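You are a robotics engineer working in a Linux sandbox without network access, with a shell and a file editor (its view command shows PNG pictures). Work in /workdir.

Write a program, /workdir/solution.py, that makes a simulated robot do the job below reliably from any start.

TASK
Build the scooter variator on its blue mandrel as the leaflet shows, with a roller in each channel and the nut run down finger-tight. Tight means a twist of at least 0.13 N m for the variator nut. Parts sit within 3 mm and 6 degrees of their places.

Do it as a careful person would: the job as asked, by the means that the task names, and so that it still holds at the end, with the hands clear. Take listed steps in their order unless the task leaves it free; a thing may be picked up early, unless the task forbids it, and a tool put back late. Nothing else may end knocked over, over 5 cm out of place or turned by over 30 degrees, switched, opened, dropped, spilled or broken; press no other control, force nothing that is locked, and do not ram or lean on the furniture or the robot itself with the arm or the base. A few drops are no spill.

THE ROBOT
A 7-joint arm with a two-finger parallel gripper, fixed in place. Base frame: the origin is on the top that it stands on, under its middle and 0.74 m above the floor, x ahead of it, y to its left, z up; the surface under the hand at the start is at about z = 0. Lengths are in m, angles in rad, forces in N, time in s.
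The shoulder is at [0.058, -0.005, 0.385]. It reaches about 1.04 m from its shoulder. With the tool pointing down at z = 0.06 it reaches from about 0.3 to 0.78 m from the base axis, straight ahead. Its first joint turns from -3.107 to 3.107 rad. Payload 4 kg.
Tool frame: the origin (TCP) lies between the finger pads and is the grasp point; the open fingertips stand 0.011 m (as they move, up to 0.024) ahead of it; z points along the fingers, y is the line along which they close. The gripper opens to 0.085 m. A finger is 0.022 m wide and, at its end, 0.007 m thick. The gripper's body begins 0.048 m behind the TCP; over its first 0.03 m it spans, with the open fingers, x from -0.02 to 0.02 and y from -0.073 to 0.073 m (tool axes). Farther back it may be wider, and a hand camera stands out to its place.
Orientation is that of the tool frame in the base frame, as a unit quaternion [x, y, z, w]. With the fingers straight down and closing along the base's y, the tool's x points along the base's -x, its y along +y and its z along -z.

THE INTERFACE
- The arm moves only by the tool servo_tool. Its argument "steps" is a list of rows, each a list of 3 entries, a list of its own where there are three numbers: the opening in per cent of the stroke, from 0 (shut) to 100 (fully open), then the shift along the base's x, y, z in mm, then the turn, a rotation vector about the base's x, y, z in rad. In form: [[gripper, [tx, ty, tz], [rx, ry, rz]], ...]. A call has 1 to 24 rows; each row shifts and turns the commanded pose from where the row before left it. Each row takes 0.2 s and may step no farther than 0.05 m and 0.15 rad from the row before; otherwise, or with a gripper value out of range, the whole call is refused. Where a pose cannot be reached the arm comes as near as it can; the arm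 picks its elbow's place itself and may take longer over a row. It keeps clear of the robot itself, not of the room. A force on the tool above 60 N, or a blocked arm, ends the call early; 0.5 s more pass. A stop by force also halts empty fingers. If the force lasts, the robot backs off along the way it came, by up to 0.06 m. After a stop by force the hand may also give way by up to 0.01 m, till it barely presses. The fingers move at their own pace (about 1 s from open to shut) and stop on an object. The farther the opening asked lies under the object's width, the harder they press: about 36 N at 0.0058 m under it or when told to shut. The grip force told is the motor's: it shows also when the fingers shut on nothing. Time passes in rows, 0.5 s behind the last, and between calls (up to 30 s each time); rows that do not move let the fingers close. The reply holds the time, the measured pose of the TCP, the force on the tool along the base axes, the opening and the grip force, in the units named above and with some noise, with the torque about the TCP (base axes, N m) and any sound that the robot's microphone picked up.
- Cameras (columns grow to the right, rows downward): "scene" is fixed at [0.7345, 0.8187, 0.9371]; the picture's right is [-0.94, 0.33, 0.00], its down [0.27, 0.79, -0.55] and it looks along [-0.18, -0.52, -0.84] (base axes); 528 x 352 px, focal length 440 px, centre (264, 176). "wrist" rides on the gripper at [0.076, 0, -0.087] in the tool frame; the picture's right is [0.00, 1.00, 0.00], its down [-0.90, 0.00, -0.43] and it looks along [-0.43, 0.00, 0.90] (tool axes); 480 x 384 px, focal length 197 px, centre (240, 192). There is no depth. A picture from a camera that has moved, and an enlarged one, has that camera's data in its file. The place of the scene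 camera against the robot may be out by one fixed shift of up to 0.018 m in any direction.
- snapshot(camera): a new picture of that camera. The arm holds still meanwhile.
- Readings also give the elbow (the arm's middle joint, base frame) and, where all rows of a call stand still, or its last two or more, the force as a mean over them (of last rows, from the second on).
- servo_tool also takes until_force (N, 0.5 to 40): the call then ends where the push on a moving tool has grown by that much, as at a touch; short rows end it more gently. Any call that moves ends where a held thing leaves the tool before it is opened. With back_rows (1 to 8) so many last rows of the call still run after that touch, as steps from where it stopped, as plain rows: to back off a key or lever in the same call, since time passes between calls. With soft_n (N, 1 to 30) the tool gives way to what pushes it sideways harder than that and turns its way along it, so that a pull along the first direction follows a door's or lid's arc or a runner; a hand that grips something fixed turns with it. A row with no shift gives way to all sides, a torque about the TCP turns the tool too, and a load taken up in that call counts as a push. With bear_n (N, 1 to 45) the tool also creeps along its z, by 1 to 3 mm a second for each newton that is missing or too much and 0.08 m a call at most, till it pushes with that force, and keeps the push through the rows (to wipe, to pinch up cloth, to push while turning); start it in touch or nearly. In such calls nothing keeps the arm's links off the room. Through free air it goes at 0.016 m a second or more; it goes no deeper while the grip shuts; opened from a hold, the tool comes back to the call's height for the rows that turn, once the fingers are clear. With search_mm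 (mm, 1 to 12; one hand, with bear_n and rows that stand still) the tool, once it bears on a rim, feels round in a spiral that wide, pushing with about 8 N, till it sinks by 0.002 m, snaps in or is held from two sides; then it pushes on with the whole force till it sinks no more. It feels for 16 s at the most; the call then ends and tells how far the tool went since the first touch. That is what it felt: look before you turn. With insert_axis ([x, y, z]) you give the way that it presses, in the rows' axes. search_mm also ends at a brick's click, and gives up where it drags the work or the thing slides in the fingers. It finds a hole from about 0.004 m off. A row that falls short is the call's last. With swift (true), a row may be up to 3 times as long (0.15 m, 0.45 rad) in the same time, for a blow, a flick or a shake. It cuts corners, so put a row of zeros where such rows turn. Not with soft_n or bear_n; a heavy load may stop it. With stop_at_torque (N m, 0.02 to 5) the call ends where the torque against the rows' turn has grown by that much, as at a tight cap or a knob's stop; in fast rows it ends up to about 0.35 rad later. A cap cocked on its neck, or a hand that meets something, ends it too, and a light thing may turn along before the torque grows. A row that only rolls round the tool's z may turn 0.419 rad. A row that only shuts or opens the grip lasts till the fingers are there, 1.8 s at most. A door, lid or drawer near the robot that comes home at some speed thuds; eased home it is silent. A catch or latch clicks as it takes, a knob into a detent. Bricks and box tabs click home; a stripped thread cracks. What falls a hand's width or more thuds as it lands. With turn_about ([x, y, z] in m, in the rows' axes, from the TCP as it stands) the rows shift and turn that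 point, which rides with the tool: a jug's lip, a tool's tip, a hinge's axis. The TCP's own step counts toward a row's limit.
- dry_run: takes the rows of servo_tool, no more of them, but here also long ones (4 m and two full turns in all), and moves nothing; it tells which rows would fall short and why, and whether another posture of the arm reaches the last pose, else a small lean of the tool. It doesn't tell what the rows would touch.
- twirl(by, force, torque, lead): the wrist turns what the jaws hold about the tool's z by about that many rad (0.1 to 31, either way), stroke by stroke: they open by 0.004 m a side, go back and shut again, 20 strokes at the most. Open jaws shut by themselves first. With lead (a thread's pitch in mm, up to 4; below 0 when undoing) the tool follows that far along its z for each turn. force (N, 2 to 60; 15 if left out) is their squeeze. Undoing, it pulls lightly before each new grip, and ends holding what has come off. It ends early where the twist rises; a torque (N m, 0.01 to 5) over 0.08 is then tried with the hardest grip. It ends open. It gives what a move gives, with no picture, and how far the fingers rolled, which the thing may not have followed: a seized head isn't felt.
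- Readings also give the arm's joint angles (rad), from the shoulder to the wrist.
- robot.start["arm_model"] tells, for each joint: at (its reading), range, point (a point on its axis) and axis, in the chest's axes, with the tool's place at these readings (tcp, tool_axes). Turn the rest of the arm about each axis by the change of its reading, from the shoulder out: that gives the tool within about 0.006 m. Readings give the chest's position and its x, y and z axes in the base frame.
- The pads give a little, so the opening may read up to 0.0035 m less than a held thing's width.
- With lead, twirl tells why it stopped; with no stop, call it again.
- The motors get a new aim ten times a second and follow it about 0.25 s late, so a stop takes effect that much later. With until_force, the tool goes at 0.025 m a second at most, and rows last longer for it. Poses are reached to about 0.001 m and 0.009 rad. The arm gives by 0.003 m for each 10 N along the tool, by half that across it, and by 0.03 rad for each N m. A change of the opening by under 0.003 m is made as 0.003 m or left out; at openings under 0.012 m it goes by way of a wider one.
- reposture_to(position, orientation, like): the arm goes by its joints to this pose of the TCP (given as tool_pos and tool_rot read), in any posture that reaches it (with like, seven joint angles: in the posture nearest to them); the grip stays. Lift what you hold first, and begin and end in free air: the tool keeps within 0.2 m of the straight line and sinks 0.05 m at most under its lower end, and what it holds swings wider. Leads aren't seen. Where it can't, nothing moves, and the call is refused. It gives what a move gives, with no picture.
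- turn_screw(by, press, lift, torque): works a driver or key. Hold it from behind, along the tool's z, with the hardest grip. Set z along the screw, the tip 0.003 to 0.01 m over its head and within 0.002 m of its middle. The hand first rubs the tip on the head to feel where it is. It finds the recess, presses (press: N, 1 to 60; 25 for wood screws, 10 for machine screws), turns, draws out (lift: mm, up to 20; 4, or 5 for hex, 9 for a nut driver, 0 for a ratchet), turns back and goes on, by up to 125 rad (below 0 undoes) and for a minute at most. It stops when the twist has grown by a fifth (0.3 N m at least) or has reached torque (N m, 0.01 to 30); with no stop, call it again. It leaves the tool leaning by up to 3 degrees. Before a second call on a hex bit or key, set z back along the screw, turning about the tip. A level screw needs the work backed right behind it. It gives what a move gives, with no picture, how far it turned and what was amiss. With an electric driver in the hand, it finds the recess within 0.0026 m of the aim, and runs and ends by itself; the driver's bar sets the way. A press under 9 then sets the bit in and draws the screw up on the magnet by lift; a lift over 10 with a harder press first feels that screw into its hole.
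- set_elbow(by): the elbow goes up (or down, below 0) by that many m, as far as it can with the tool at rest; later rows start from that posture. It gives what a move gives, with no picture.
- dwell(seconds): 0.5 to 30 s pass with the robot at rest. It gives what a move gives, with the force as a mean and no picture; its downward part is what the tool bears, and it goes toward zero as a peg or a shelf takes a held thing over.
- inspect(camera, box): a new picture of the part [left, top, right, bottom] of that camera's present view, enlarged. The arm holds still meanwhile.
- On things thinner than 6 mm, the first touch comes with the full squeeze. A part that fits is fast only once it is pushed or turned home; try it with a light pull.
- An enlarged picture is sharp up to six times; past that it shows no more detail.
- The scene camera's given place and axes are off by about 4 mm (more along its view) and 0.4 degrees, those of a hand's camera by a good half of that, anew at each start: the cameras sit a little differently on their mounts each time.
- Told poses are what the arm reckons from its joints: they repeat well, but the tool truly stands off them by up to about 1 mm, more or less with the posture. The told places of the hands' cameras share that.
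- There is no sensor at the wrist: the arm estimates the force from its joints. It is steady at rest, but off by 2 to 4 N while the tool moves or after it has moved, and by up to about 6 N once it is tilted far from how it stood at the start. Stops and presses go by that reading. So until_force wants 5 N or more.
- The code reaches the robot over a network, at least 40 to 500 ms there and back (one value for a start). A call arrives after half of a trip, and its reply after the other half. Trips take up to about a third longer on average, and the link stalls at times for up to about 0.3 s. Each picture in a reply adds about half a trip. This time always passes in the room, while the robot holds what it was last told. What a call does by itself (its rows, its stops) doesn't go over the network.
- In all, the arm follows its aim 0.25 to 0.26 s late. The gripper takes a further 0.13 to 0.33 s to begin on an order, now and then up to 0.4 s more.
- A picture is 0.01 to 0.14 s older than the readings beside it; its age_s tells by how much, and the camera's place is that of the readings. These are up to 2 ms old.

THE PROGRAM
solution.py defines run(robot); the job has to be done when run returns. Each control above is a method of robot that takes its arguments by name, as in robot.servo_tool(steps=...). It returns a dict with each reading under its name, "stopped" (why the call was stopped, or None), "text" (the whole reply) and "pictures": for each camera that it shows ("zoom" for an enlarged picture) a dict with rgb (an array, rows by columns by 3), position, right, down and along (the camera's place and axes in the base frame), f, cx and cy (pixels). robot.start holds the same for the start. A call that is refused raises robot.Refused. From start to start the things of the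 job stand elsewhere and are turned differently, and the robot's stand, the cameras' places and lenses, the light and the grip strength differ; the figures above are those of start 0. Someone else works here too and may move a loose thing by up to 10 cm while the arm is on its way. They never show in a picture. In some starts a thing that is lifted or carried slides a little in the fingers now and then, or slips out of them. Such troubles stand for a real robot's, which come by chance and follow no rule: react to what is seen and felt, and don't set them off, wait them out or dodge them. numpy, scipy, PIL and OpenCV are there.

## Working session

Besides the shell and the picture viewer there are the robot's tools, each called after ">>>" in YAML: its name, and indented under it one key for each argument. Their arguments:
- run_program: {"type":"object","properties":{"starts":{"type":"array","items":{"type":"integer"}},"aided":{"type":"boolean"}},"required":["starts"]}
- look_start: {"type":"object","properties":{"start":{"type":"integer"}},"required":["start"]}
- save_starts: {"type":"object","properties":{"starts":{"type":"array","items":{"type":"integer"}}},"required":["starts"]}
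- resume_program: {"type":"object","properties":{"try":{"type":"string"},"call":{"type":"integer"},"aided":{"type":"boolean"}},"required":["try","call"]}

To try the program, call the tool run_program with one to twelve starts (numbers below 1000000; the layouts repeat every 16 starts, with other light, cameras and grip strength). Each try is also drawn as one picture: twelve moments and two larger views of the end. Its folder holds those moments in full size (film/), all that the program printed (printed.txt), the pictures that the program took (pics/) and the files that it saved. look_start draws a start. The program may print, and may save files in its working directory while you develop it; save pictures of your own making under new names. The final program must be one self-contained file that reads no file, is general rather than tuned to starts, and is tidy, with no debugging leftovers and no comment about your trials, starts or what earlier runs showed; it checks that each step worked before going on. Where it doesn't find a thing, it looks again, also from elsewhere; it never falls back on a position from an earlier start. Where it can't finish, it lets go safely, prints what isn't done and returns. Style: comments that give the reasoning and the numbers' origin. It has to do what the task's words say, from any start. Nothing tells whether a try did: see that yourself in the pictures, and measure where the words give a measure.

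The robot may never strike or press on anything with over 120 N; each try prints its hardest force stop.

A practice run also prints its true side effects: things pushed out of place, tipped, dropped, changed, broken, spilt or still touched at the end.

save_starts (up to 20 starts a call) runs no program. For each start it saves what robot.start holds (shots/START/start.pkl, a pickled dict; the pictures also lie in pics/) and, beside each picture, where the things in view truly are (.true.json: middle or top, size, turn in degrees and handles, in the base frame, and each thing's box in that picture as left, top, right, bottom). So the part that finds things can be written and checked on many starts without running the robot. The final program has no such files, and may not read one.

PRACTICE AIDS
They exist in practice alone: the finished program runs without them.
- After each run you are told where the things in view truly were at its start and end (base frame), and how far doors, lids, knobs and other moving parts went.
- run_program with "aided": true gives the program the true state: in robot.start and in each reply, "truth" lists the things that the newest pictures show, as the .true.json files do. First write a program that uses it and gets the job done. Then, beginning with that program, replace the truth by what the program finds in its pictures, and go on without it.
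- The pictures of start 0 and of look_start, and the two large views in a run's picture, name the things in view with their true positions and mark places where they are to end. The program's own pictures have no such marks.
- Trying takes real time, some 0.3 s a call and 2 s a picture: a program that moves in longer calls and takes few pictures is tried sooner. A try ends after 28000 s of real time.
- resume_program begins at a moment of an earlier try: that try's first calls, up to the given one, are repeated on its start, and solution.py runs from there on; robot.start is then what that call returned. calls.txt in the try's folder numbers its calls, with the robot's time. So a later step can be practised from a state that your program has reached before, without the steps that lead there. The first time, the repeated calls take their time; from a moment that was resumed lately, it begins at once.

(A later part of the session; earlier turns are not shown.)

```bash
cd /workdir && cat build.sh && wc -l src/*.py dev/*.py && cat src/10_head.py src/20_arm.py
```

```text
#!/bin/sh
# ./build.sh        -> development build (with logs)
# ./build.sh final  -> the tidy final program
cd /workdir
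if [ "$1" = final ]; then cat src/*.py | grep -v '# dbg$' > solution.py
else cat src/*.py dev/hooks.py $1 > solution.py; fi
python -m py_compile solution.py && wc -l solution.py
   112 src/10_head.py
   158 src/20_arm.py
   201 src/30_parts.py
   302 src/40_vision.py
   209 src/50_bench.py
   107 src/60_grips.py
   291 src/70_job.py
   269 src/80_job.py
    87 dev/base.py
    21 dev/col.py
    65 dev/dimfit.py
    17 dev/e1.py
    22 dev/e2.py
    25 dev/e3.py
    34 dev/e4.py
    34 dev/e5.py
    33 dev/hooks.py
    29 dev/m1.py
    31 dev/m2.py
    41 dev/m3.py
    44 dev/meas.py
    52 dev/off.py
     8 dev/sub.py
    42 dev/t_ba.py
    22 dev/t_bench.py
    15 dev/t_cal.py
    28 dev/t_seg.py
    50 dev/t_spot.py
    11 dev/t_x.py
  2360 total
"""Builds the scooter variator on its mandrel, in the order of the leaflet.

The hand camera maps the bench and is calibrated on the mandrel. Each part is then found by
fitting its edges in close-ups, gripped, measured again in the fingers, lowered under a force
guard and checked in its place. A part that was moved, slid or fell is looked for and taken again.

Lengths are in m and angles in rad; part drawings are in mm. A part's frame has its origin in
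the middle of its underside. The sizes were measured in enlarged pictures from several sides.
"""
import itertools
from contextlib import suppress
from functools import cache, cached_property

import cv2
import numpy as np
from scipy import ndimage
from scipy.optimize import least_squares
from scipy.spatial.transform import Rotation

MM = 1e-3
DEG = np.pi / 180
UP = np.array([0.0, 0.0, 1.0])


class Setback(Exception):
    """A step did not work out; the part is looked for and the step is tried again."""


class GiveUp(Exception):
    """The job can't be finished."""


# ---------------------------------------------------------------------------------------------
# Geometry
# ---------------------------------------------------------------------------------------------

def wrap(angle, period=2 * np.pi):
    return (angle + period / 2) % period - period / 2


def heading(angle):
    return np.array([np.cos(angle), np.sin(angle), 0.0])


def bearing(vector):
    return float(np.arctan2(vector[1], vector[0]))


def unit(vectors):
    return vectors / np.maximum(np.linalg.norm(vectors, axis=-1, keepdims=True), 1e-12)


def turn(rotvec):
    return Rotation.from_rotvec(rotvec).as_matrix()


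def flat_distance(a, b):
    return float(np.hypot(a[0] - b[0], a[1] - b[1]))


class Pose:
    """A rigid placement: position p and rotation R."""

    def __init__(self, p, R=np.eye(3)):
        self.p, self.R = np.array(p, float), np.array(R, float)

    def __matmul__(self, other):
        return Pose(self.p + self.R @ other.p, self.R @ other.R)

    def inverse(self):
        return Pose(-self.R.T @ self.p, self.R.T)

    def apply(self, points):
        return np.asarray(points) @ self.R.T + self.p

    def local(self, points):
        return (np.asarray(points) - self.p) @ self.R

    def shifted(self, shift):
        return Pose(self.p + shift, self.R)

    def turned(self, rotvec, about):
        R = turn(rotvec)
        return Pose(about + R @ (self.p - about), R @ self.R)

    @property
    def yaw(self):
        return bearing(self.R[:, 0])

    @property
    def lean(self):
        """The angle between the frame's z and the vertical."""
        return float(np.arccos(np.clip(self.R[2, 2], -1, 1)))


def upright(p, yaw=0.0):
    return Pose(p, turn(yaw * UP))


def tool_axes(yaw, tilt=0.0):
    """Fingers down and closing level, the camera's side toward yaw. Tilt swings the fingertips
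    toward that side, which brings the camera over them."""
    side = heading(yaw)
    return np.column_stack([side * np.cos(tilt) + UP * np.sin(tilt), np.cross(side, UP),
                            side * np.sin(tilt) - UP * np.cos(tilt)])


def tool_angles(R):
    """The yaw and tilt that tool_axes takes."""
    side = np.cross(UP, R[:, 1])
    return bearing(side), float(np.arctan2(R[:, 2] @ side, -R[2, 2]))


# ---------------------------------------------------------------------------------------------
# The hand and the arm
# ---------------------------------------------------------------------------------------------

STROKE = 0.085
CAMERA_AT = np.array([0.076, 0.0, -0.087])   # tool frame, from the data sheet
CAMERA_DIP = np.arctan2(0.43, 0.90)          # at this tilt the camera looks straight down
PAD_HALF_WIDTH = 0.011
PALM_Z = -0.048


def tip_z(width):
    """How far the fingertips stand ahead of the TCP; felt by touching the bench."""
    return float(np.interp(width, [0, 0.025, 0.04, 0.051, 0.07, STROKE],
                           [0.0243, 0.0243, 0.0229, 0.021, 0.0165, 0.0112]))


def hand_boxes(width):
    """The hand as boxes (low corner, high corner) in the tool frame, from side views of it."""
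    w, t = width / 2 / MM, tip_z(width) / MM
    elbow = np.interp(width, [0, STROKE], [60, 74])
    finger = [((-11, w, t - 38), (11, w + 7, t)),                  # pad
              ((-11, w + 5, t - 42), (11, w + 14, t - 9)),         # its holder
              ((-19.5, max(w - 3, 5), t - 58), (19.5, w + 24, t - 42)),
              ((-19.5, 9, -50), (19.5, (w + 24 + elbow) / 2, t - 58))]
    boxes = finger + [((lo[0], -hi[1], lo[2]), (hi[0], -lo[1], hi[2])) for lo, hi in finger]
    boxes += [((-20, -elbow, -100), (20, elbow, PALM_Z / MM)),     # palm and linkage
              ((-39, -42, -145), (39, 42, -78)),                   # motor housing
              ((-54, -20, -129), (-30, 20, -88)),                  # box opposite the camera
              ((38, -20, -126), (104, 20, -90)),                   # camera and bracket
              ((0, -48, -182), (89, 48, -148)),                    # the wrist's own sensor head
              ((-46, -46, -330), (46, 46, -140))]                  # wrist
    return np.array(boxes, float) * MM


def hand_points(width):
    """Points on the hand's skin for clearance checks, closest together on the fingers."""
    return skin(round(width, 3))


@cache
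def skin(width):
    points = []
    for lo, hi in hand_boxes(width):
        spacing = 0.004 if hi[2] > -0.005 else 0.009 if hi[2] > -0.06 else 0.015
        axes = [np.linspace(a, b, int(np.ceil((b - a) / spacing)) + 1) for a, b in zip(lo, hi)]
        grid = np.stack(np.meshgrid(*axes), -1).reshape(-1, 3)
        points.append(grid[(np.isclose(grid, lo) | np.isclose(grid, hi)).any(1)])
    return np.vstack(points)


class Arm:
    """Moves the tool and keeps the newest readings."""

    def __init__(self, robot):
        self.robot, self.reading = robot, robot.start
        self.opening = 100.0
        model = robot.start["arm_model"]
        joints = np.array(model["point"]) + robot.start["chest position"]
        self.shoulder = np.array([*joints[0, :2], joints[1, 2]])
        self.upper_arm = np.linalg.norm(joints[3] - joints[1])
        self.forearm = np.linalg.norm(joints[5] - joints[3])
        self.hand_length = np.linalg.norm(np.subtract(model["tcp"], model["point"][5]))
        self.limits = np.array(model["range"])

    def call(self, control, **arguments):
        reply = getattr(self.robot, control)(**arguments)
        if "tool_pos" in reply:
            self.reading = reply
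        return reply

    @property
    def tool(self):
        return Pose(self.reading["tool_pos"],
                    Rotation.from_quat(self.reading["tool_rot"]).as_matrix())

    @property
    def width(self):
        return self.reading["width"]

    def polar(self, point):
        """Distance and bearing from the first joint's axis."""
        return flat_distance(point, self.shoulder), bearing(np.asarray(point) - self.shoulder)

    def at_polar(self, radius, azimuth, z):
        return np.array([*(self.shoulder + radius * heading(azimuth))[:2], z])

    def posture(self, tool):
        """Joint angles with the elbow up, or None where the pose is too near a joint's end."""
        wrist = tool.p - self.hand_length * tool.R[:, 2]
        radius, azimuth = self.polar(wrist)
        height, a, b = wrist[2] - self.shoulder[2], self.upper_arm, self.forearm
        cosine = (radius ** 2 + height ** 2 - a * a - b * b) / (2 * a * b)
        # The elbow keeps 0.3 rad from straight and 0.1 rad from its stop.
        if not np.cos(self.limits[3, 1] - 0.1) < cosine < np.cos(0.3):
            return None
        elbow = np.arccos(cosine)
        lift = np.arctan2(radius, height) - np.arctan2(b * np.sin(elbow), a + b * cosine)
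        forearm = turn(azimuth * UP) @ turn([0, lift + elbow, 0])
        R = forearm.T @ tool.R
        roll = wrap(np.arctan2(R[1, 2], R[0, 2]), np.pi)
        R = turn(-roll * UP) @ R
        bend = np.arctan2(R[0, 2], R[2, 2])
        R = turn([0, -bend, 0]) @ R
        spin = wrap(np.pi - bearing(R[:, 0]))
        joints = np.array([azimuth, lift, 0.0, elbow, -roll, bend, spin])
        return joints if (np.abs(joints) < self.limits[:, 1] - 0.1).all() else None

    def rows(self, poses):
        return [[self.opening, ((pose.p - last.p) / MM).tolist(),
                 Rotation.from_matrix(pose.R @ last.R.T).as_rotvec().tolist()]
                for last, pose in zip([self.tool, *poses], poses)]

    def follow(self, poses, **options):
        """Runs through the poses, one row each. Returns why it stopped early, or None."""
        rows = self.rows(poses)
        for first in range(0, len(rows), 24):
            stopped = self.call("servo_tool", steps=rows[first:first + 24], **options)["stopped"]
            if stopped:
                return stopped
        return None

    @staticmethod
    def line(start, goal, step=0.03):
        rotvec = Rotation.from_matrix(goal.R @ start.R.T).as_rotvec()
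        count = int(max(np.linalg.norm(goal.p - start.p) / step, np.linalg.norm(rotvec) / 0.12)) + 1
        return [Pose(start.p + (goal.p - start.p) * k / count, turn(rotvec * k / count) @ start.R)
                for k in range(1, count + 1)]

    def arc(self, start, goal, step=0.04):
        """Poses on a sweep round the first joint. Yaw is blended against the arm's own bearing,
        so the last joint never has to pass its stop."""
        def coordinates(pose):
            radius, azimuth = self.polar(pose.p)
            yaw, tilt = tool_angles(pose.R)
            return np.array([radius, azimuth, pose.p[2], wrap(yaw - azimuth), tilt])

        first = coordinates(start)
        change = coordinates(goal) - first
        length = np.linalg.norm(change[:3] * [1, first[0] + max(change[0], 0), 1])
        angle = np.hypot(change[1] + change[3], change[4])
        count = int(max(length / step, angle / 0.13)) + 1
        path = [first + change * k / count for k in range(1, count + 1)]
        return [Pose(self.at_polar(r, az, z), tool_axes(az + yaw, tilt))
                for r, az, z, yaw, tilt in path]

    def move(self, goal, step=0.03, **options):
        return self.follow(self.line(self.tool, goal, step), **options)

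    def set_width(self, width):
        self.opening = float(np.clip(100 * width / STROKE, 0, 100))
        self.call("servo_tool", steps=[[self.opening, [0, 0, 0], [0, 0, 0]]])

    def reposture(self, tool):
        self.call("reposture_to", position=tool.p.tolist(), like=self.posture(tool).tolist(),
                  orientation=Rotation.from_matrix(tool.R).as_quat().tolist())
```

```bash
cd /workdir && cat src/30_parts.py src/40_vision.py
```

```text
# ---------------------------------------------------------------------------------------------
# Drawings of the parts (mm)
# ---------------------------------------------------------------------------------------------

def circle(radius, z, centre=(0, 0)):
    angles = np.linspace(0, 2 * np.pi, 97)
    return np.column_stack([centre[0] + radius * np.cos(angles),
                            centre[1] + radius * np.sin(angles), np.full(97, z)])


def loop(corners, z):
    return np.array([(x, y, z) for x, y in [*corners, corners[0]]], float)


def around(lines, count):
    """The lines, repeated so many times round the z axis."""
    return [np.asarray(line, float) @ turn(UP * 2 * np.pi * k / count).T
            for k in range(count) for line in lines]


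def box_corners(low, high):
    return np.array(list(itertools.product(*zip(low, high))))


def uprights(corners, low, high):
    return [[(x, y, low), (x, y, high)] for x, y in corners]


class Part:
    """A part's edges, to fit to pictures, and its solids, to tell what hides them.

    rings: (inner radius, outer radius below, outer radius above, z below, z above)
    boxes: (low corner, high corner, yaw)
    walls: (radius, z below, z above) of cylinders, whose outline depends on the view
    period: the turn after which the part looks the same; 0 if it is round
    """

    def __init__(self, name, radius, height, edges, rings=(), boxes=(), walls=(), period=0.0):
        self.name, self.period = name, period
        self.radius, self.height = radius * MM, height * MM
        self.middle = UP * self.height / 2
        self.rings, self.walls = np.array(rings, float) * MM, np.array(walls, float) * MM
        self.boxes = [(np.array(lo) * MM, np.array(hi) * MM, turn(UP * yaw))
                      for lo, hi, yaw in boxes]
        self.spacing = 0.5 + radius / 40
        samples = [self.sample(np.asarray(line, float)) for line in edges]
        self.points, self.tangents = (np.vstack(column) for column in zip(*samples))
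        self.corners = np.vstack(
            [circle(r, z) for _, below, above, low, high in self.rings
             for r, z in ((below, low), (above, high))]
            + [box_corners(low, high) @ R.T for low, high, R in self.boxes])

    def sample(self, line):
        steps = np.diff(line, axis=0)
        along = np.r_[0, np.cumsum(np.linalg.norm(steps, axis=1))]
        count = max(int(along[-1] / self.spacing), 1)
        at = (np.arange(count) + 0.5) * along[-1] / count
        points = np.column_stack([np.interp(at, along, line[:, k]) for k in range(3)])
        return points * MM, unit(steps[np.searchsorted(along, at) - 1])

    def outline(self, eye):
        """All edge points and tangents, with the walls' outlines as seen from eye."""
        pieces = [(self.points, self.tangents)]
        for radius, low, high in self.walls:
            distance = np.hypot(eye[0], eye[1])
            if distance > 1.5 * radius:
                for side in (-1, 1):
                    foot = radius * heading(bearing(eye) + side * np.arccos(radius / distance))
                    pieces.append(self.sample(np.array([foot + low * UP, foot + high * UP]) / MM))
        return (np.vstack(column) for column in zip(*pieces))

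    def distance(self, points):
        """About how far the points lie outside the part; below 0 inside it."""
        nearest = np.full(points.shape[:-1], np.inf)
        radius, z = np.hypot(points[..., 0], points[..., 1]), points[..., 2]
        for inner, below, above, low, high in self.rings:
            gap = np.maximum(radius - np.interp(z, [low, high], [below, above]),
                             np.maximum(low - z, z - high))
            nearest = np.minimum(nearest, np.maximum(gap, inner - radius) if inner else gap)
        for low, high, R in self.boxes:
            local = points @ R
            nearest = np.minimum(nearest, np.maximum(low - local, local - high).max(-1))
        return nearest

    def stance(self, R):
        """The part lying on the bench in that attitude, its middle over the origin."""
        middle = R @ self.middle
        return Pose([-middle[0], -middle[1], -(self.corners @ R[2]).min()], R)


def cylinder(radius, height):
    """A plain stand-in for something that the hand has to keep clear of (sizes in m)."""
    r, h = radius / MM, height / MM
    return Part("obstacle", r, h, [[(0, 0, 0), (0, 0, h)]], [(0, r, r, -h, h)])


def ring_part(name, bore, radius, height, chamfer=0.0):
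    edges = [circle(r, z) for r in (bore, radius - chamfer) for z in (0, height)]
    if chamfer:
        edges += [circle(radius, chamfer), circle(radius, height - chamfer)]
    rings = [(bore, radius, radius, chamfer, height - chamfer),
             (bore, radius - chamfer, radius - chamfer, 0, height)]
    return Part(name, radius, height, edges, rings, walls=[(radius, chamfer, height - chamfer)])


def make_mandrel():
    plate = [(-61.3, -44.3), (61.3, -44.3), (61.3, 44.3), (-61.3, 44.3)]
    screws = [circle(4.3, 11.3, (x, y)) for x in (-52.3, 52.3) for y in (-35.1, 35.1)]
    edges = [loop(plate, 9), circle(18.1, 24), circle(17.8, 8.8), circle(5.2, 147), *screws]
    rings = [(0, 17.8, 18.1, 8, 24), (0, 7.9, 7.9, 23, 122.5), (0, 7.9, 6, 122.5, 126),
             (0, 6, 6, 126, 144), (0, 5.2, 5.2, 143, 147)]
    return Part("mandrel", 30, 147, edges, rings, [((-61.3, -44.3, 0), (61.3, 44.3, 8.8), 0)],
                [(7.9, 30, 122)], np.pi)


def make_dog():
    def tooth(z):
        return [r * heading(angle * DEG) + z * UP for r, angle in
                ((20.4, -15), (20.4, -10.7), (22.7, -6.7), (22.7, 6.7), (20.4, 10.7), (20.4, 15))]

    edges = [circle(8.4, 10), circle(8.4, 0), *around([tooth(10), tooth(0)], 12)]
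    teeth = [((20, -2.7, 0), (22.5, 2.7, 10), k * 30 * DEG) for k in range(12)]
    return Part("starter dog", 22.7, 10, edges, [(8.4, 20.4, 20.4, 0, 10)], teeth, period=30 * DEG)


def make_finned_face():
    edges = [circle(58.2, 10), circle(15.1, 31), circle(8.2, 31), circle(15.1, 21)]
    rings = [(8.2, 58.2, 58.2, 0, 10), (8.2, 58.2, 15.1, 10, 21), (8.2, 15.1, 15.1, 20, 31)]
    return Part("finned drive face", 58.2, 31, edges, rings)


def make_sliding_face():
    """The three posts stand at yaw 0, 120 and 240 degrees, the six channels at 30, 90 and on."""
    post = [(48.3, -2.3), (58, -2.3), (58, 2.3), (48.3, 2.3)]
    ribs = [[(y, 19, 21.7), (y, 54, 21.7)] for y in (-10.3, -8.8, 8.8, 10.3)]
    edges = [circle(58.2, 26), circle(55.2, 26), circle(18.1, 32), circle(14, 32), circle(12.2, 32),
             *around(ribs, 6), *around(uprights(post, 26.5, 39), 3),
             *around([loop([(49, -1.3), (58, -1.3), (58, 1.3), (49, 1.3)], 42)], 3)]
    rings = [(12.2, 18.1, 18.1, 0, 32), (55.2, 58.2, 58.2, 10, 26), (12.2, 18, 58, 0, 10)]
    posts = [((48.3, -2.3, 10), (58, 2.3, 40.5), k * 120 * DEG) for k in range(3)]
    return Part("sliding face", 58.2, 42, edges, rings, posts, period=120 * DEG)


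def make_ramp_plate():
    """The three notches lie at yaw 0, 120 and 240 degrees."""
    rim = [54.2 * heading(angle * DEG) + 2.8 * UP for angle in np.linspace(6.85, 113.15, 40)]
    notch = [(53.8, -6.45, 2.8), (42, -6.45, 2.8), (42, 6.45, 2.8), (53.8, 6.45, 2.8)]
    edges = [circle(15.1, 17), circle(8.2, 17), circle(15.1, 6.6), *around([rim, notch], 3)]
    rings = [(8.2, 42, 42, 0, 2.8), (8.2, 38.4, 20, 2.8, 6.6), (8.2, 15.1, 15.1, 6, 17)]
    rim_solid = [((40, -14, 0), (52, 14, 2.8), (angle + k * 120) * DEG)
                 for k in range(3) for angle in (26, 48, 72, 94)]
    return Part("ramp plate", 54.2, 17, edges, rings, rim_solid, period=120 * DEG)


def make_guide():
    """The slot for the post opens toward +x. The head overhangs the foot on three sides."""
    head = [(7, 2.85), (7, 9), (-7, 9), (-7, -9), (7, -9), (7, -2.85), (-0.3, -2.85), (-0.3, 2.85)]
    foot = [(7, 2.85), (7, 6.15), (-5, 6.15), (-5, -6.15), (7, -6.15), (7, -2.85)]
    sole = [(7, 2.85), (7, 5), (-3.9, 5), (-3.9, -5), (7, -5), (7, -2.85), (-0.3, -2.85),
            (-0.3, 2.85)]
    edges = [loop(head, 16), loop(sole, 0), [(x, y, 7) for x, y in [(7, 6.15), *head[1:5], foot[4]]],
             *uprights(head, 7, 16), *uprights(foot, 2.7, 7)]
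    boxes = [((-7, -9, 7), (-0.3, 9, 16), 0), ((-7, 2.85, 7), (7, 9, 16), 0),
             ((-7, -9, 7), (7, -2.85, 16), 0), ((-4.5, -5.6, 0), (-0.3, 5.6, 8), 0),
             ((-4.5, 2.85, 0), (7, 5.6, 8), 0), ((-4.5, -5.6, 0), (7, -2.85, 8), 0)]
    return Part("slide guide", 11.4, 16, edges, boxes=boxes, period=2 * np.pi)


def make_roller():
    edges = [circle(r, z) for r, z in ((10, 0.8), (10, 14.2), (6.5, 0), (6.5, 15))]
    return Part("roller", 10, 15, edges, [(3, 10, 10, 0.8, 14.2), (3, 9.2, 9.2, 0, 15)],
                walls=[(10, 0.8, 14.2)])


def make_nut():
    """19 mm across its flats, which face yaw 0, 60 and on."""
    corners = [11 * heading((30 + 60 * k) * DEG)[:2] for k in range(6)]
    edges = [loop(corners, 13), circle(6.3, 13), circle(6.3, 0), circle(13.1, 1),
             *uprights(corners, 3, 13)]
    flats = [((6.3, -5.5, 0), (9.5, 5.5, 13), k * 60 * DEG) for k in range(6)]
    return Part("nut", 13.1, 13, edges, [(6.3, 13.1, 13.1, 0, 1), (6.3, 13.1, 9.5, 1, 3),
                                         (6.3, 9.5, 9.5, 0, 13)], flats, period=60 * DEG)


def make_rest():
    """The two rails that shim and washer lie on, for 30 mm to either side along x."""
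    edges = [[(-30, y, 14), (30, y, 14)] for y in (-9.5, -6, 6, 9.5)]
    edges += [[(-30, y, 4), (30, y, 4)] for y in (-20, 20)]
    boxes = [((-80, -9.5, 0), (80, 9.5, 13.9), 0), ((-80, -20, 0), (80, 20, 3.9), 0)]
    return Part("rest", 20, 14, edges, boxes=boxes, period=np.pi)


MANDREL, REST = make_mandrel(), make_rest()
DOG, FINNED, SLIDING, RAMP = make_dog(), make_finned_face(), make_sliding_face(), make_ramp_plate()
GUIDE, ROLLER, NUT = make_guide(), make_roller(), make_nut()
SHIM = ring_part("copper shim", 8.25, 15.1, 2)
BOSS = ring_part("drive boss", 8.2, 12, 35, chamfer=0.9)
COLLAR = ring_part("spacer collar", 8.25, 13, 12, chamfer=0.5)
WASHER = ring_part("washer", 6.3, 14.1, 2.5)


# ---------------------------------------------------------------------------------------------
# Pictures, and fitting parts to them
# ---------------------------------------------------------------------------------------------

DIRECTIONS = 12     # edge directions are told apart in steps of 15 degrees


def told_camera(raw):
    axes = np.column_stack([raw["right"], raw["down"], raw["along"]])
    return Pose(raw["position"], Rotation.from_matrix(axes).as_matrix())


class Picture:
    """A picture of the hand camera, with the hand's pose and opening at that moment."""

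    def __init__(self, raw, tool, width, mount):
        self.rgb = raw["rgb"].astype(np.float32)
        self.told = told_camera(raw)
        self.camera = self.told @ mount
        self.f, self.centre = raw["f"], np.array([raw["cx"], raw["cy"]]) - 0.5
        self.size = np.array(self.rgb.shape[1::-1])
        self.tool, self.width = tool, width

    def project(self, points):
        local = self.camera.local(points)
        return self.centre + self.f * local[..., :2] / np.maximum(local[..., 2:], 1e-3)

    def ray(self, pixel):
        return unit(self.camera.R @ np.r_[(np.asarray(pixel) - self.centre) / self.f, 1.0])

    def on_plane(self, pixel, z):
        ray = self.ray(pixel)
        return self.camera.p + ray * (z - self.camera.p[2]) / min(ray[2], -0.05)

    def pixel_size(self, point):
        return self.camera.local(point)[2] / self.f

    def on_grid(self, image, origin, cell, cells, z):
        """An image of this picture's size, laid on a level grid at height z; 0 outside the view."""
        lens = np.array([[self.f, 0, self.centre[0]], [0, self.f, self.centre[1]], [0, 0, 1]])
        corner = np.array([*origin, z]) - self.camera.p
        H = lens @ self.camera.R.T @ np.column_stack([[cell, 0, 0], [0, cell, 0], corner])
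        laid = cv2.warpPerspective(image.astype(np.float32), H, (cells, cells),
                                   flags=cv2.INTER_LINEAR | cv2.WARP_INVERSE_MAP)
        index = np.arange(cells)
        laid[H[2, 0] * index + H[2, 1] * index[:, None] + H[2, 2] < 0.01] = 0    # behind the lens
        return laid

    def silhouette(self, bodies):
        """The pixels covered by these convex bodies, each given by points on it."""
        mask = np.zeros(self.rgb.shape[:2], np.uint8)
        for points in bodies:
            if self.camera.local(points)[:, 2].min() > 0.005:
                cv2.fillConvexPoly(mask, cv2.convexHull(np.round(self.project(points)).astype(np.int32)), 1)
        return mask > 0

    def shows(self, points, border=4):
        """Which points lie in the frame and not behind the hand."""
        points = np.atleast_2d(points)
        pixels = self.project(points)
        seen = ((pixels > border) & (pixels < self.size - 1 - border)).all(-1)
        start = self.tool.local(points)
        way = self.tool.local(self.camera.p) - start
        way[np.abs(way) < 1e-9] = 1e-9
        for low, high in hand_boxes(self.width)[:9]:
            a, b = (low - 0.0008 - start) / way, (high + 0.0008 - start) / way
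            enter, leave = np.minimum(a, b).max(-1), np.maximum(a, b).min(-1)
            seen &= ~((enter < leave) & (leave > 0) & (enter < 1))
        return seen

    @cached_property
    def smooth(self):
        return cv2.GaussianBlur(self.rgb, (0, 0), 1.0)

    @cached_property
    def gradient(self):
        """Per pixel and colour, the change per pixel to the right and downward."""
        return np.dstack([cv2.Sobel(self.smooth, cv2.CV_32F, 1, 0) / 8,
                          cv2.Sobel(self.smooth, cv2.CV_32F, 0, 1) / 8])

    @cached_property
    def noise(self):
        """Most of any picture is flat, so the median gradient is its grain."""
        return max(float(np.median(np.linalg.norm(self.gradient, axis=2))), 0.4)

    @cached_property
    def edge_maps(self):
        """For each direction of the normal, how surely a pixel lies on such an edge (0 to 1)."""
        right, down = self.gradient[..., :3], self.gradient[..., 3:]
        xx, yy, xy = (right * right).sum(2), (down * down).sum(2), (right * down).sum(2)
        strength, angle = np.sqrt(xx + yy), 0.5 * np.arctan2(2 * xy, xx - yy)
        rows, columns = np.indices(strength.shape, np.float32)
        ridge = np.ones(strength.shape, bool)
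        for side in (-1, 1):
            ridge &= strength >= cv2.remap(strength, columns + side * np.cos(angle),
                                           rows + side * np.sin(angle), cv2.INTER_LINEAR)
        sure = ridge * np.clip((strength / self.noise - 2) / 2.5, 0, 1)
        return [(sure * (np.abs(wrap(angle - k * np.pi / DIRECTIONS, np.pi)) < 0.3))
                .astype(np.float32) for k in range(DIRECTIONS)]

    @cached_property
    def chroma(self):
        """log(red / green) and log(blue / green), which light and shade leave alone."""
        log = np.log(cv2.GaussianBlur(self.rgb, (0, 0), 0.8) + 4)
        return log[..., [0, 2]] - log[..., [1]]


def visible_edges(picture, part, pose, others=()):
    """The part's edge points that the picture can show, and their tangents, in the part's frame.
    others are (part, pose) pairs that may stand in the way."""
    eye = pose.local(picture.camera.p)
    points, tangents = part.outline(eye)
    keep = picture.shows(pose.apply(points))
    points, tangents = points[keep], tangents[keep]
    toward = unit(eye - points)
    keep = np.abs((toward * tangents).sum(1)) < 0.97
    sight = points[:, None] + toward[:, None] * np.geomspace(0.0006, 0.15, 28)[:, None]
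    keep &= part.distance(sight).min(1) > -0.0001
    if others:
        sight = pose.apply(points[:, None] + toward[:, None] * np.arange(1, 140, 1.5)[:, None] * MM)
        for other, where in others:
            keep &= other.distance(where.local(sight)).min(1) > 0.0002
    return points[keep], tangents[keep]


def edge_normals(picture, pose, points, tangents):
    pixels = picture.project(pose.apply(points))
    along = unit(picture.project(pose.apply(points + 1e-4 * tangents)) - pixels)
    return pixels, along[:, ::-1] * [-1, 1]


def match_edges(picture, pixels, normals, reach):
    """Along each normal, the offset of the likeliest edge within reach pixels, and its weight."""
    steps = np.arange(-reach - 0.5, reach + 0.6, 0.5)
    at = (pixels[:, None] + steps[:, None] * normals[:, None]).astype(np.float32)
    right, down = (cv2.remap(np.ascontiguousarray(picture.gradient[..., k:k + 3]), at[..., 0],
                             at[..., 1], cv2.INTER_CUBIC) for k in (0, 3))
    nx, ny = normals[:, 0, None, None], normals[:, 1, None, None]
    across = np.linalg.norm(right * nx + down * ny, axis=2)
    along = np.linalg.norm(down * nx - right * ny, axis=2)[:, 1:-1]
    before, here, after = across[:, :-2], across[:, 1:-1], across[:, 2:]
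    sure = np.clip((here / picture.noise - 1.8) / 2.5, 0, 1)
    sure *= (here >= before) & (here >= after) & (along < 0.6 * here)
    best = np.argmax(sure * here ** 0.3 * np.exp(-(steps[1:-1] / reach) ** 2), axis=1)
    index = np.arange(len(best)), best
    bend = np.minimum(before[index] - 2 * here[index] + after[index], -1e-6)
    peak = np.clip(0.5 * (before[index] - after[index]) / bend, -1, 1)
    return steps[1:-1][best] + 0.5 * peak, sure[index]


class Fit:
    """A part's pose with the share of its visible edges that were found, and their worth: the
    length of the edges found less 0.6 of those missed, to weigh rival poses and parts."""

    def __init__(self, part, pose, share=0.0, worth=-np.inf):
        self.part, self.pose, self.share, self.worth = part, pose, share, worth

    @property
    def middle(self):
        return self.pose.apply(self.part.middle)


def refine(pictures, part, pose, spread, others=(), reaches=(6, 4, 3, 2, 2), prior=None):
    """Moves the pose till the part's edges lie on the pictures'. spread says how far it may
    leave prior (the starting pose if none): along x, y, z and about them."""
    prior = pose if prior is None else prior
    stiffness = 1 / np.array(spread, float)
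    edges = [visible_edges(picture, part, pose, others) for picture in pictures]
    views = [(picture, *edge) for picture, edge in zip(pictures, edges) if len(edge[0]) > 10]
    if not views:
        return Fit(part, pose)
    for reach in reaches:
        middle = pose.apply(part.middle)
        rows = [np.diag(stiffness)]
        wanted = [stiffness * np.r_[prior.apply(part.middle) - middle,
                                    Rotation.from_matrix(prior.R @ pose.R.T).as_rotvec()]]
        terms = []
        for picture, points, tangents in views:
            pixels, normals = edge_normals(picture, pose, points, tangents)
            offsets, sure = match_edges(picture, pixels, normals, reach)
            world = pose.apply(points)
            local = picture.camera.local(world)
            slope = np.column_stack([normals, -(normals * local[:, :2]).sum(1) / local[:, 2]])
            slope = slope @ picture.camera.R.T * picture.f / local[:, 2:]
            # Neighbouring edge points err alike, so a picture counts as 60 points of 0.5 pixels.
            terms.append((np.hstack([slope, np.cross(world - middle, slope)]), offsets,
                          sure * 60 / max(len(sure), 60) / 0.5 ** 2))
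        slope, offsets, weights = (np.concatenate(column) for column in zip(*terms))
        step = np.zeros(6)
        for _ in range(4):
            root = np.sqrt(weights / (1 + ((offsets - slope @ step) / (0.3 * reach)) ** 2))
            step = np.linalg.lstsq(np.vstack([*rows, slope * root[:, None]]),
                                   np.concatenate([*wanted, offsets * root]), rcond=None)[0]
        pose = pose.turned(step[3:], middle).shifted(step[:3])
    found = total = 0.0
    for picture, points, tangents in views:
        offsets, sure = match_edges(picture, *edge_normals(picture, pose, points, tangents), 3)
        found += (sure * np.exp(-(offsets / 1.8) ** 4)).sum()
        total += len(sure)
    return Fit(part, pose, found / total, (found - 0.6 * (total - found)) * part.spacing)


def search(picture, part, guesses, reach, others=(), keep=3):
    """Slides each guessed pose over the picture by up to reach (m), level with the bench.
    Returns the few poses whose edges match best."""
    middle = guesses[0].apply(part.middle)
    size = picture.pixel_size(middle)
    shrink = max(int(round(0.0005 / size)), 1)       # cells of about half a millimetre
    span = int(reach / size / shrink) + 1
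    maps = []
    for edges in picture.edge_maps:
        cells = cv2.dilate(edges, np.ones((shrink + 1,) * 2))[::shrink, ::shrink]
        maps.append(np.pad(cv2.GaussianBlur(cells, (0, 0), 0.7), span))
    windows = np.lib.stride_tricks.sliding_window_view(np.array(maps), (2 * span + 1,) * 2, (1, 2))
    results = []
    for guess in guesses:
        points, tangents = visible_edges(picture, part, guess, others)
        if len(points) < 10:
            continue
        pixels, normals = edge_normals(picture, guess, points, tangents)
        bins = np.round(np.arctan2(normals[:, 1], normals[:, 0]) / np.pi * DIRECTIONS).astype(int)
        column, row = np.minimum(np.round(pixels / shrink).astype(int),
                                 np.array(windows.shape[2:0:-1]) - 1).T
        score = windows[bins % DIRECTIONS, row, column].sum(0) - 0.25 * len(points)
        centre = guess.apply(part.middle)
        for _ in range(2):
            v, u = np.unravel_index(np.argmax(score), score.shape)
            pixel = picture.project(centre) + (np.array([u, v]) - span) * shrink
            results.append((score[v, u], guess.shifted(picture.on_plane(pixel, centre[2]) - centre)))
            score[max(v - 3, 0):v + 4, max(u - 3, 0):u + 4] = -np.inf
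    return [pose for _, pose in sorted(results, key=lambda result: -result[0])[:keep]]


def spun(part, pose, period=None):
    """The pose turned about the vertical in steps that move the part's rim by about 1.5 mm."""
    period = part.period if period is None else period
    count = max(int(period * part.radius / 0.0015), 1)
    return [pose.turned(UP * period * k / count, pose.apply(part.middle)) for k in range(count)]


def best_fit(fits):
    return max(fits, key=lambda fit: fit.worth, default=None)


def calibrate(pictures, fits):
    """Finds how the camera truly sits on the hand from views of the mandrel from all round.
    fits are the mandrel's poses in the single pictures. Returns the mount and the mandrel's pose."""
    matches = []
    for picture, fit in zip(pictures, fits):
        points, tangents = visible_edges(picture, MANDREL, fit.pose)
        # The plate's rounded edges shift with the view; screws, shoulder and shaft don't.
        sharp = points[:, 2] > 0.0095
        pixels, normals = edge_normals(picture, fit.pose, points[sharp], tangents[sharp])
        offsets, sure = match_edges(picture, pixels, normals, 2.5)
        good = sure > 0.5
        matches.append((points[sharp][good], (pixels + offsets[:, None] * normals)[good],
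                        normals[good]))

    def unpack(x):
        return Pose(x[:3] * MM, turn(x[3:6] * MM)), upright(x[6:9] * MM, x[9] * MM)

    def residuals(x):
        mount, mandrel = unpack(x)
        errors = [x[:3] / 3, x[3:6] / 4]      # the data sheet's few mm and mrad
        for picture, (points, pixels, normals) in zip(pictures, matches):
            picture.camera = picture.told @ mount
            errors.append(((picture.project(mandrel.apply(points)) - pixels) * normals).sum(1))
        return np.concatenate(errors)

    start = np.r_[np.zeros(6), fits[0].pose.p / MM, fits[0].pose.yaw / MM]
    solution = least_squares(residuals, start, loss="soft_l1").x
    residuals(solution)
    return unpack(solution)



class Eye:
    """The hand camera."""

    def __init__(self, arm):
        self.arm, self.raw = arm, arm.reading["pictures"]["wrist"]
        self.told = arm.tool.inverse() @ told_camera(self.raw)
        self.mount = Pose(np.zeros(3))

    def take(self, box):
        raw = self.arm.call("inspect", camera="wrist", box=box)["pictures"]["zoom"]
        return Picture(raw, told_camera(raw) @ self.told.inverse(), self.arm.width, self.mount)

    def wide(self):
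        """The part of the view that the open fingers leave free."""
        return self.take([105, 0, 375, 216])

    def close(self, point, radius):
        """An enlarged picture of what lies within radius of the point."""
        local = (self.arm.tool @ self.told @ self.mount).local(point)
        centre = np.array([self.raw["cx"], self.raw["cy"]])
        # Boxes keep the frame's 5 : 4; one of 80 x 64 pixels is the sharpest there is.
        half = np.clip(np.ceil(self.raw["f"] * radius / local[2] / 4), 8, 48) * np.array([5, 4])
        pixel = np.round(centre + self.raw["f"] * local[:2] / local[2])
        pixel = np.clip(pixel, half, np.array(self.raw["rgb"].shape[1::-1]) - half)
        return self.take([int(side) for side in (*(pixel - half), *(pixel + half))])
```

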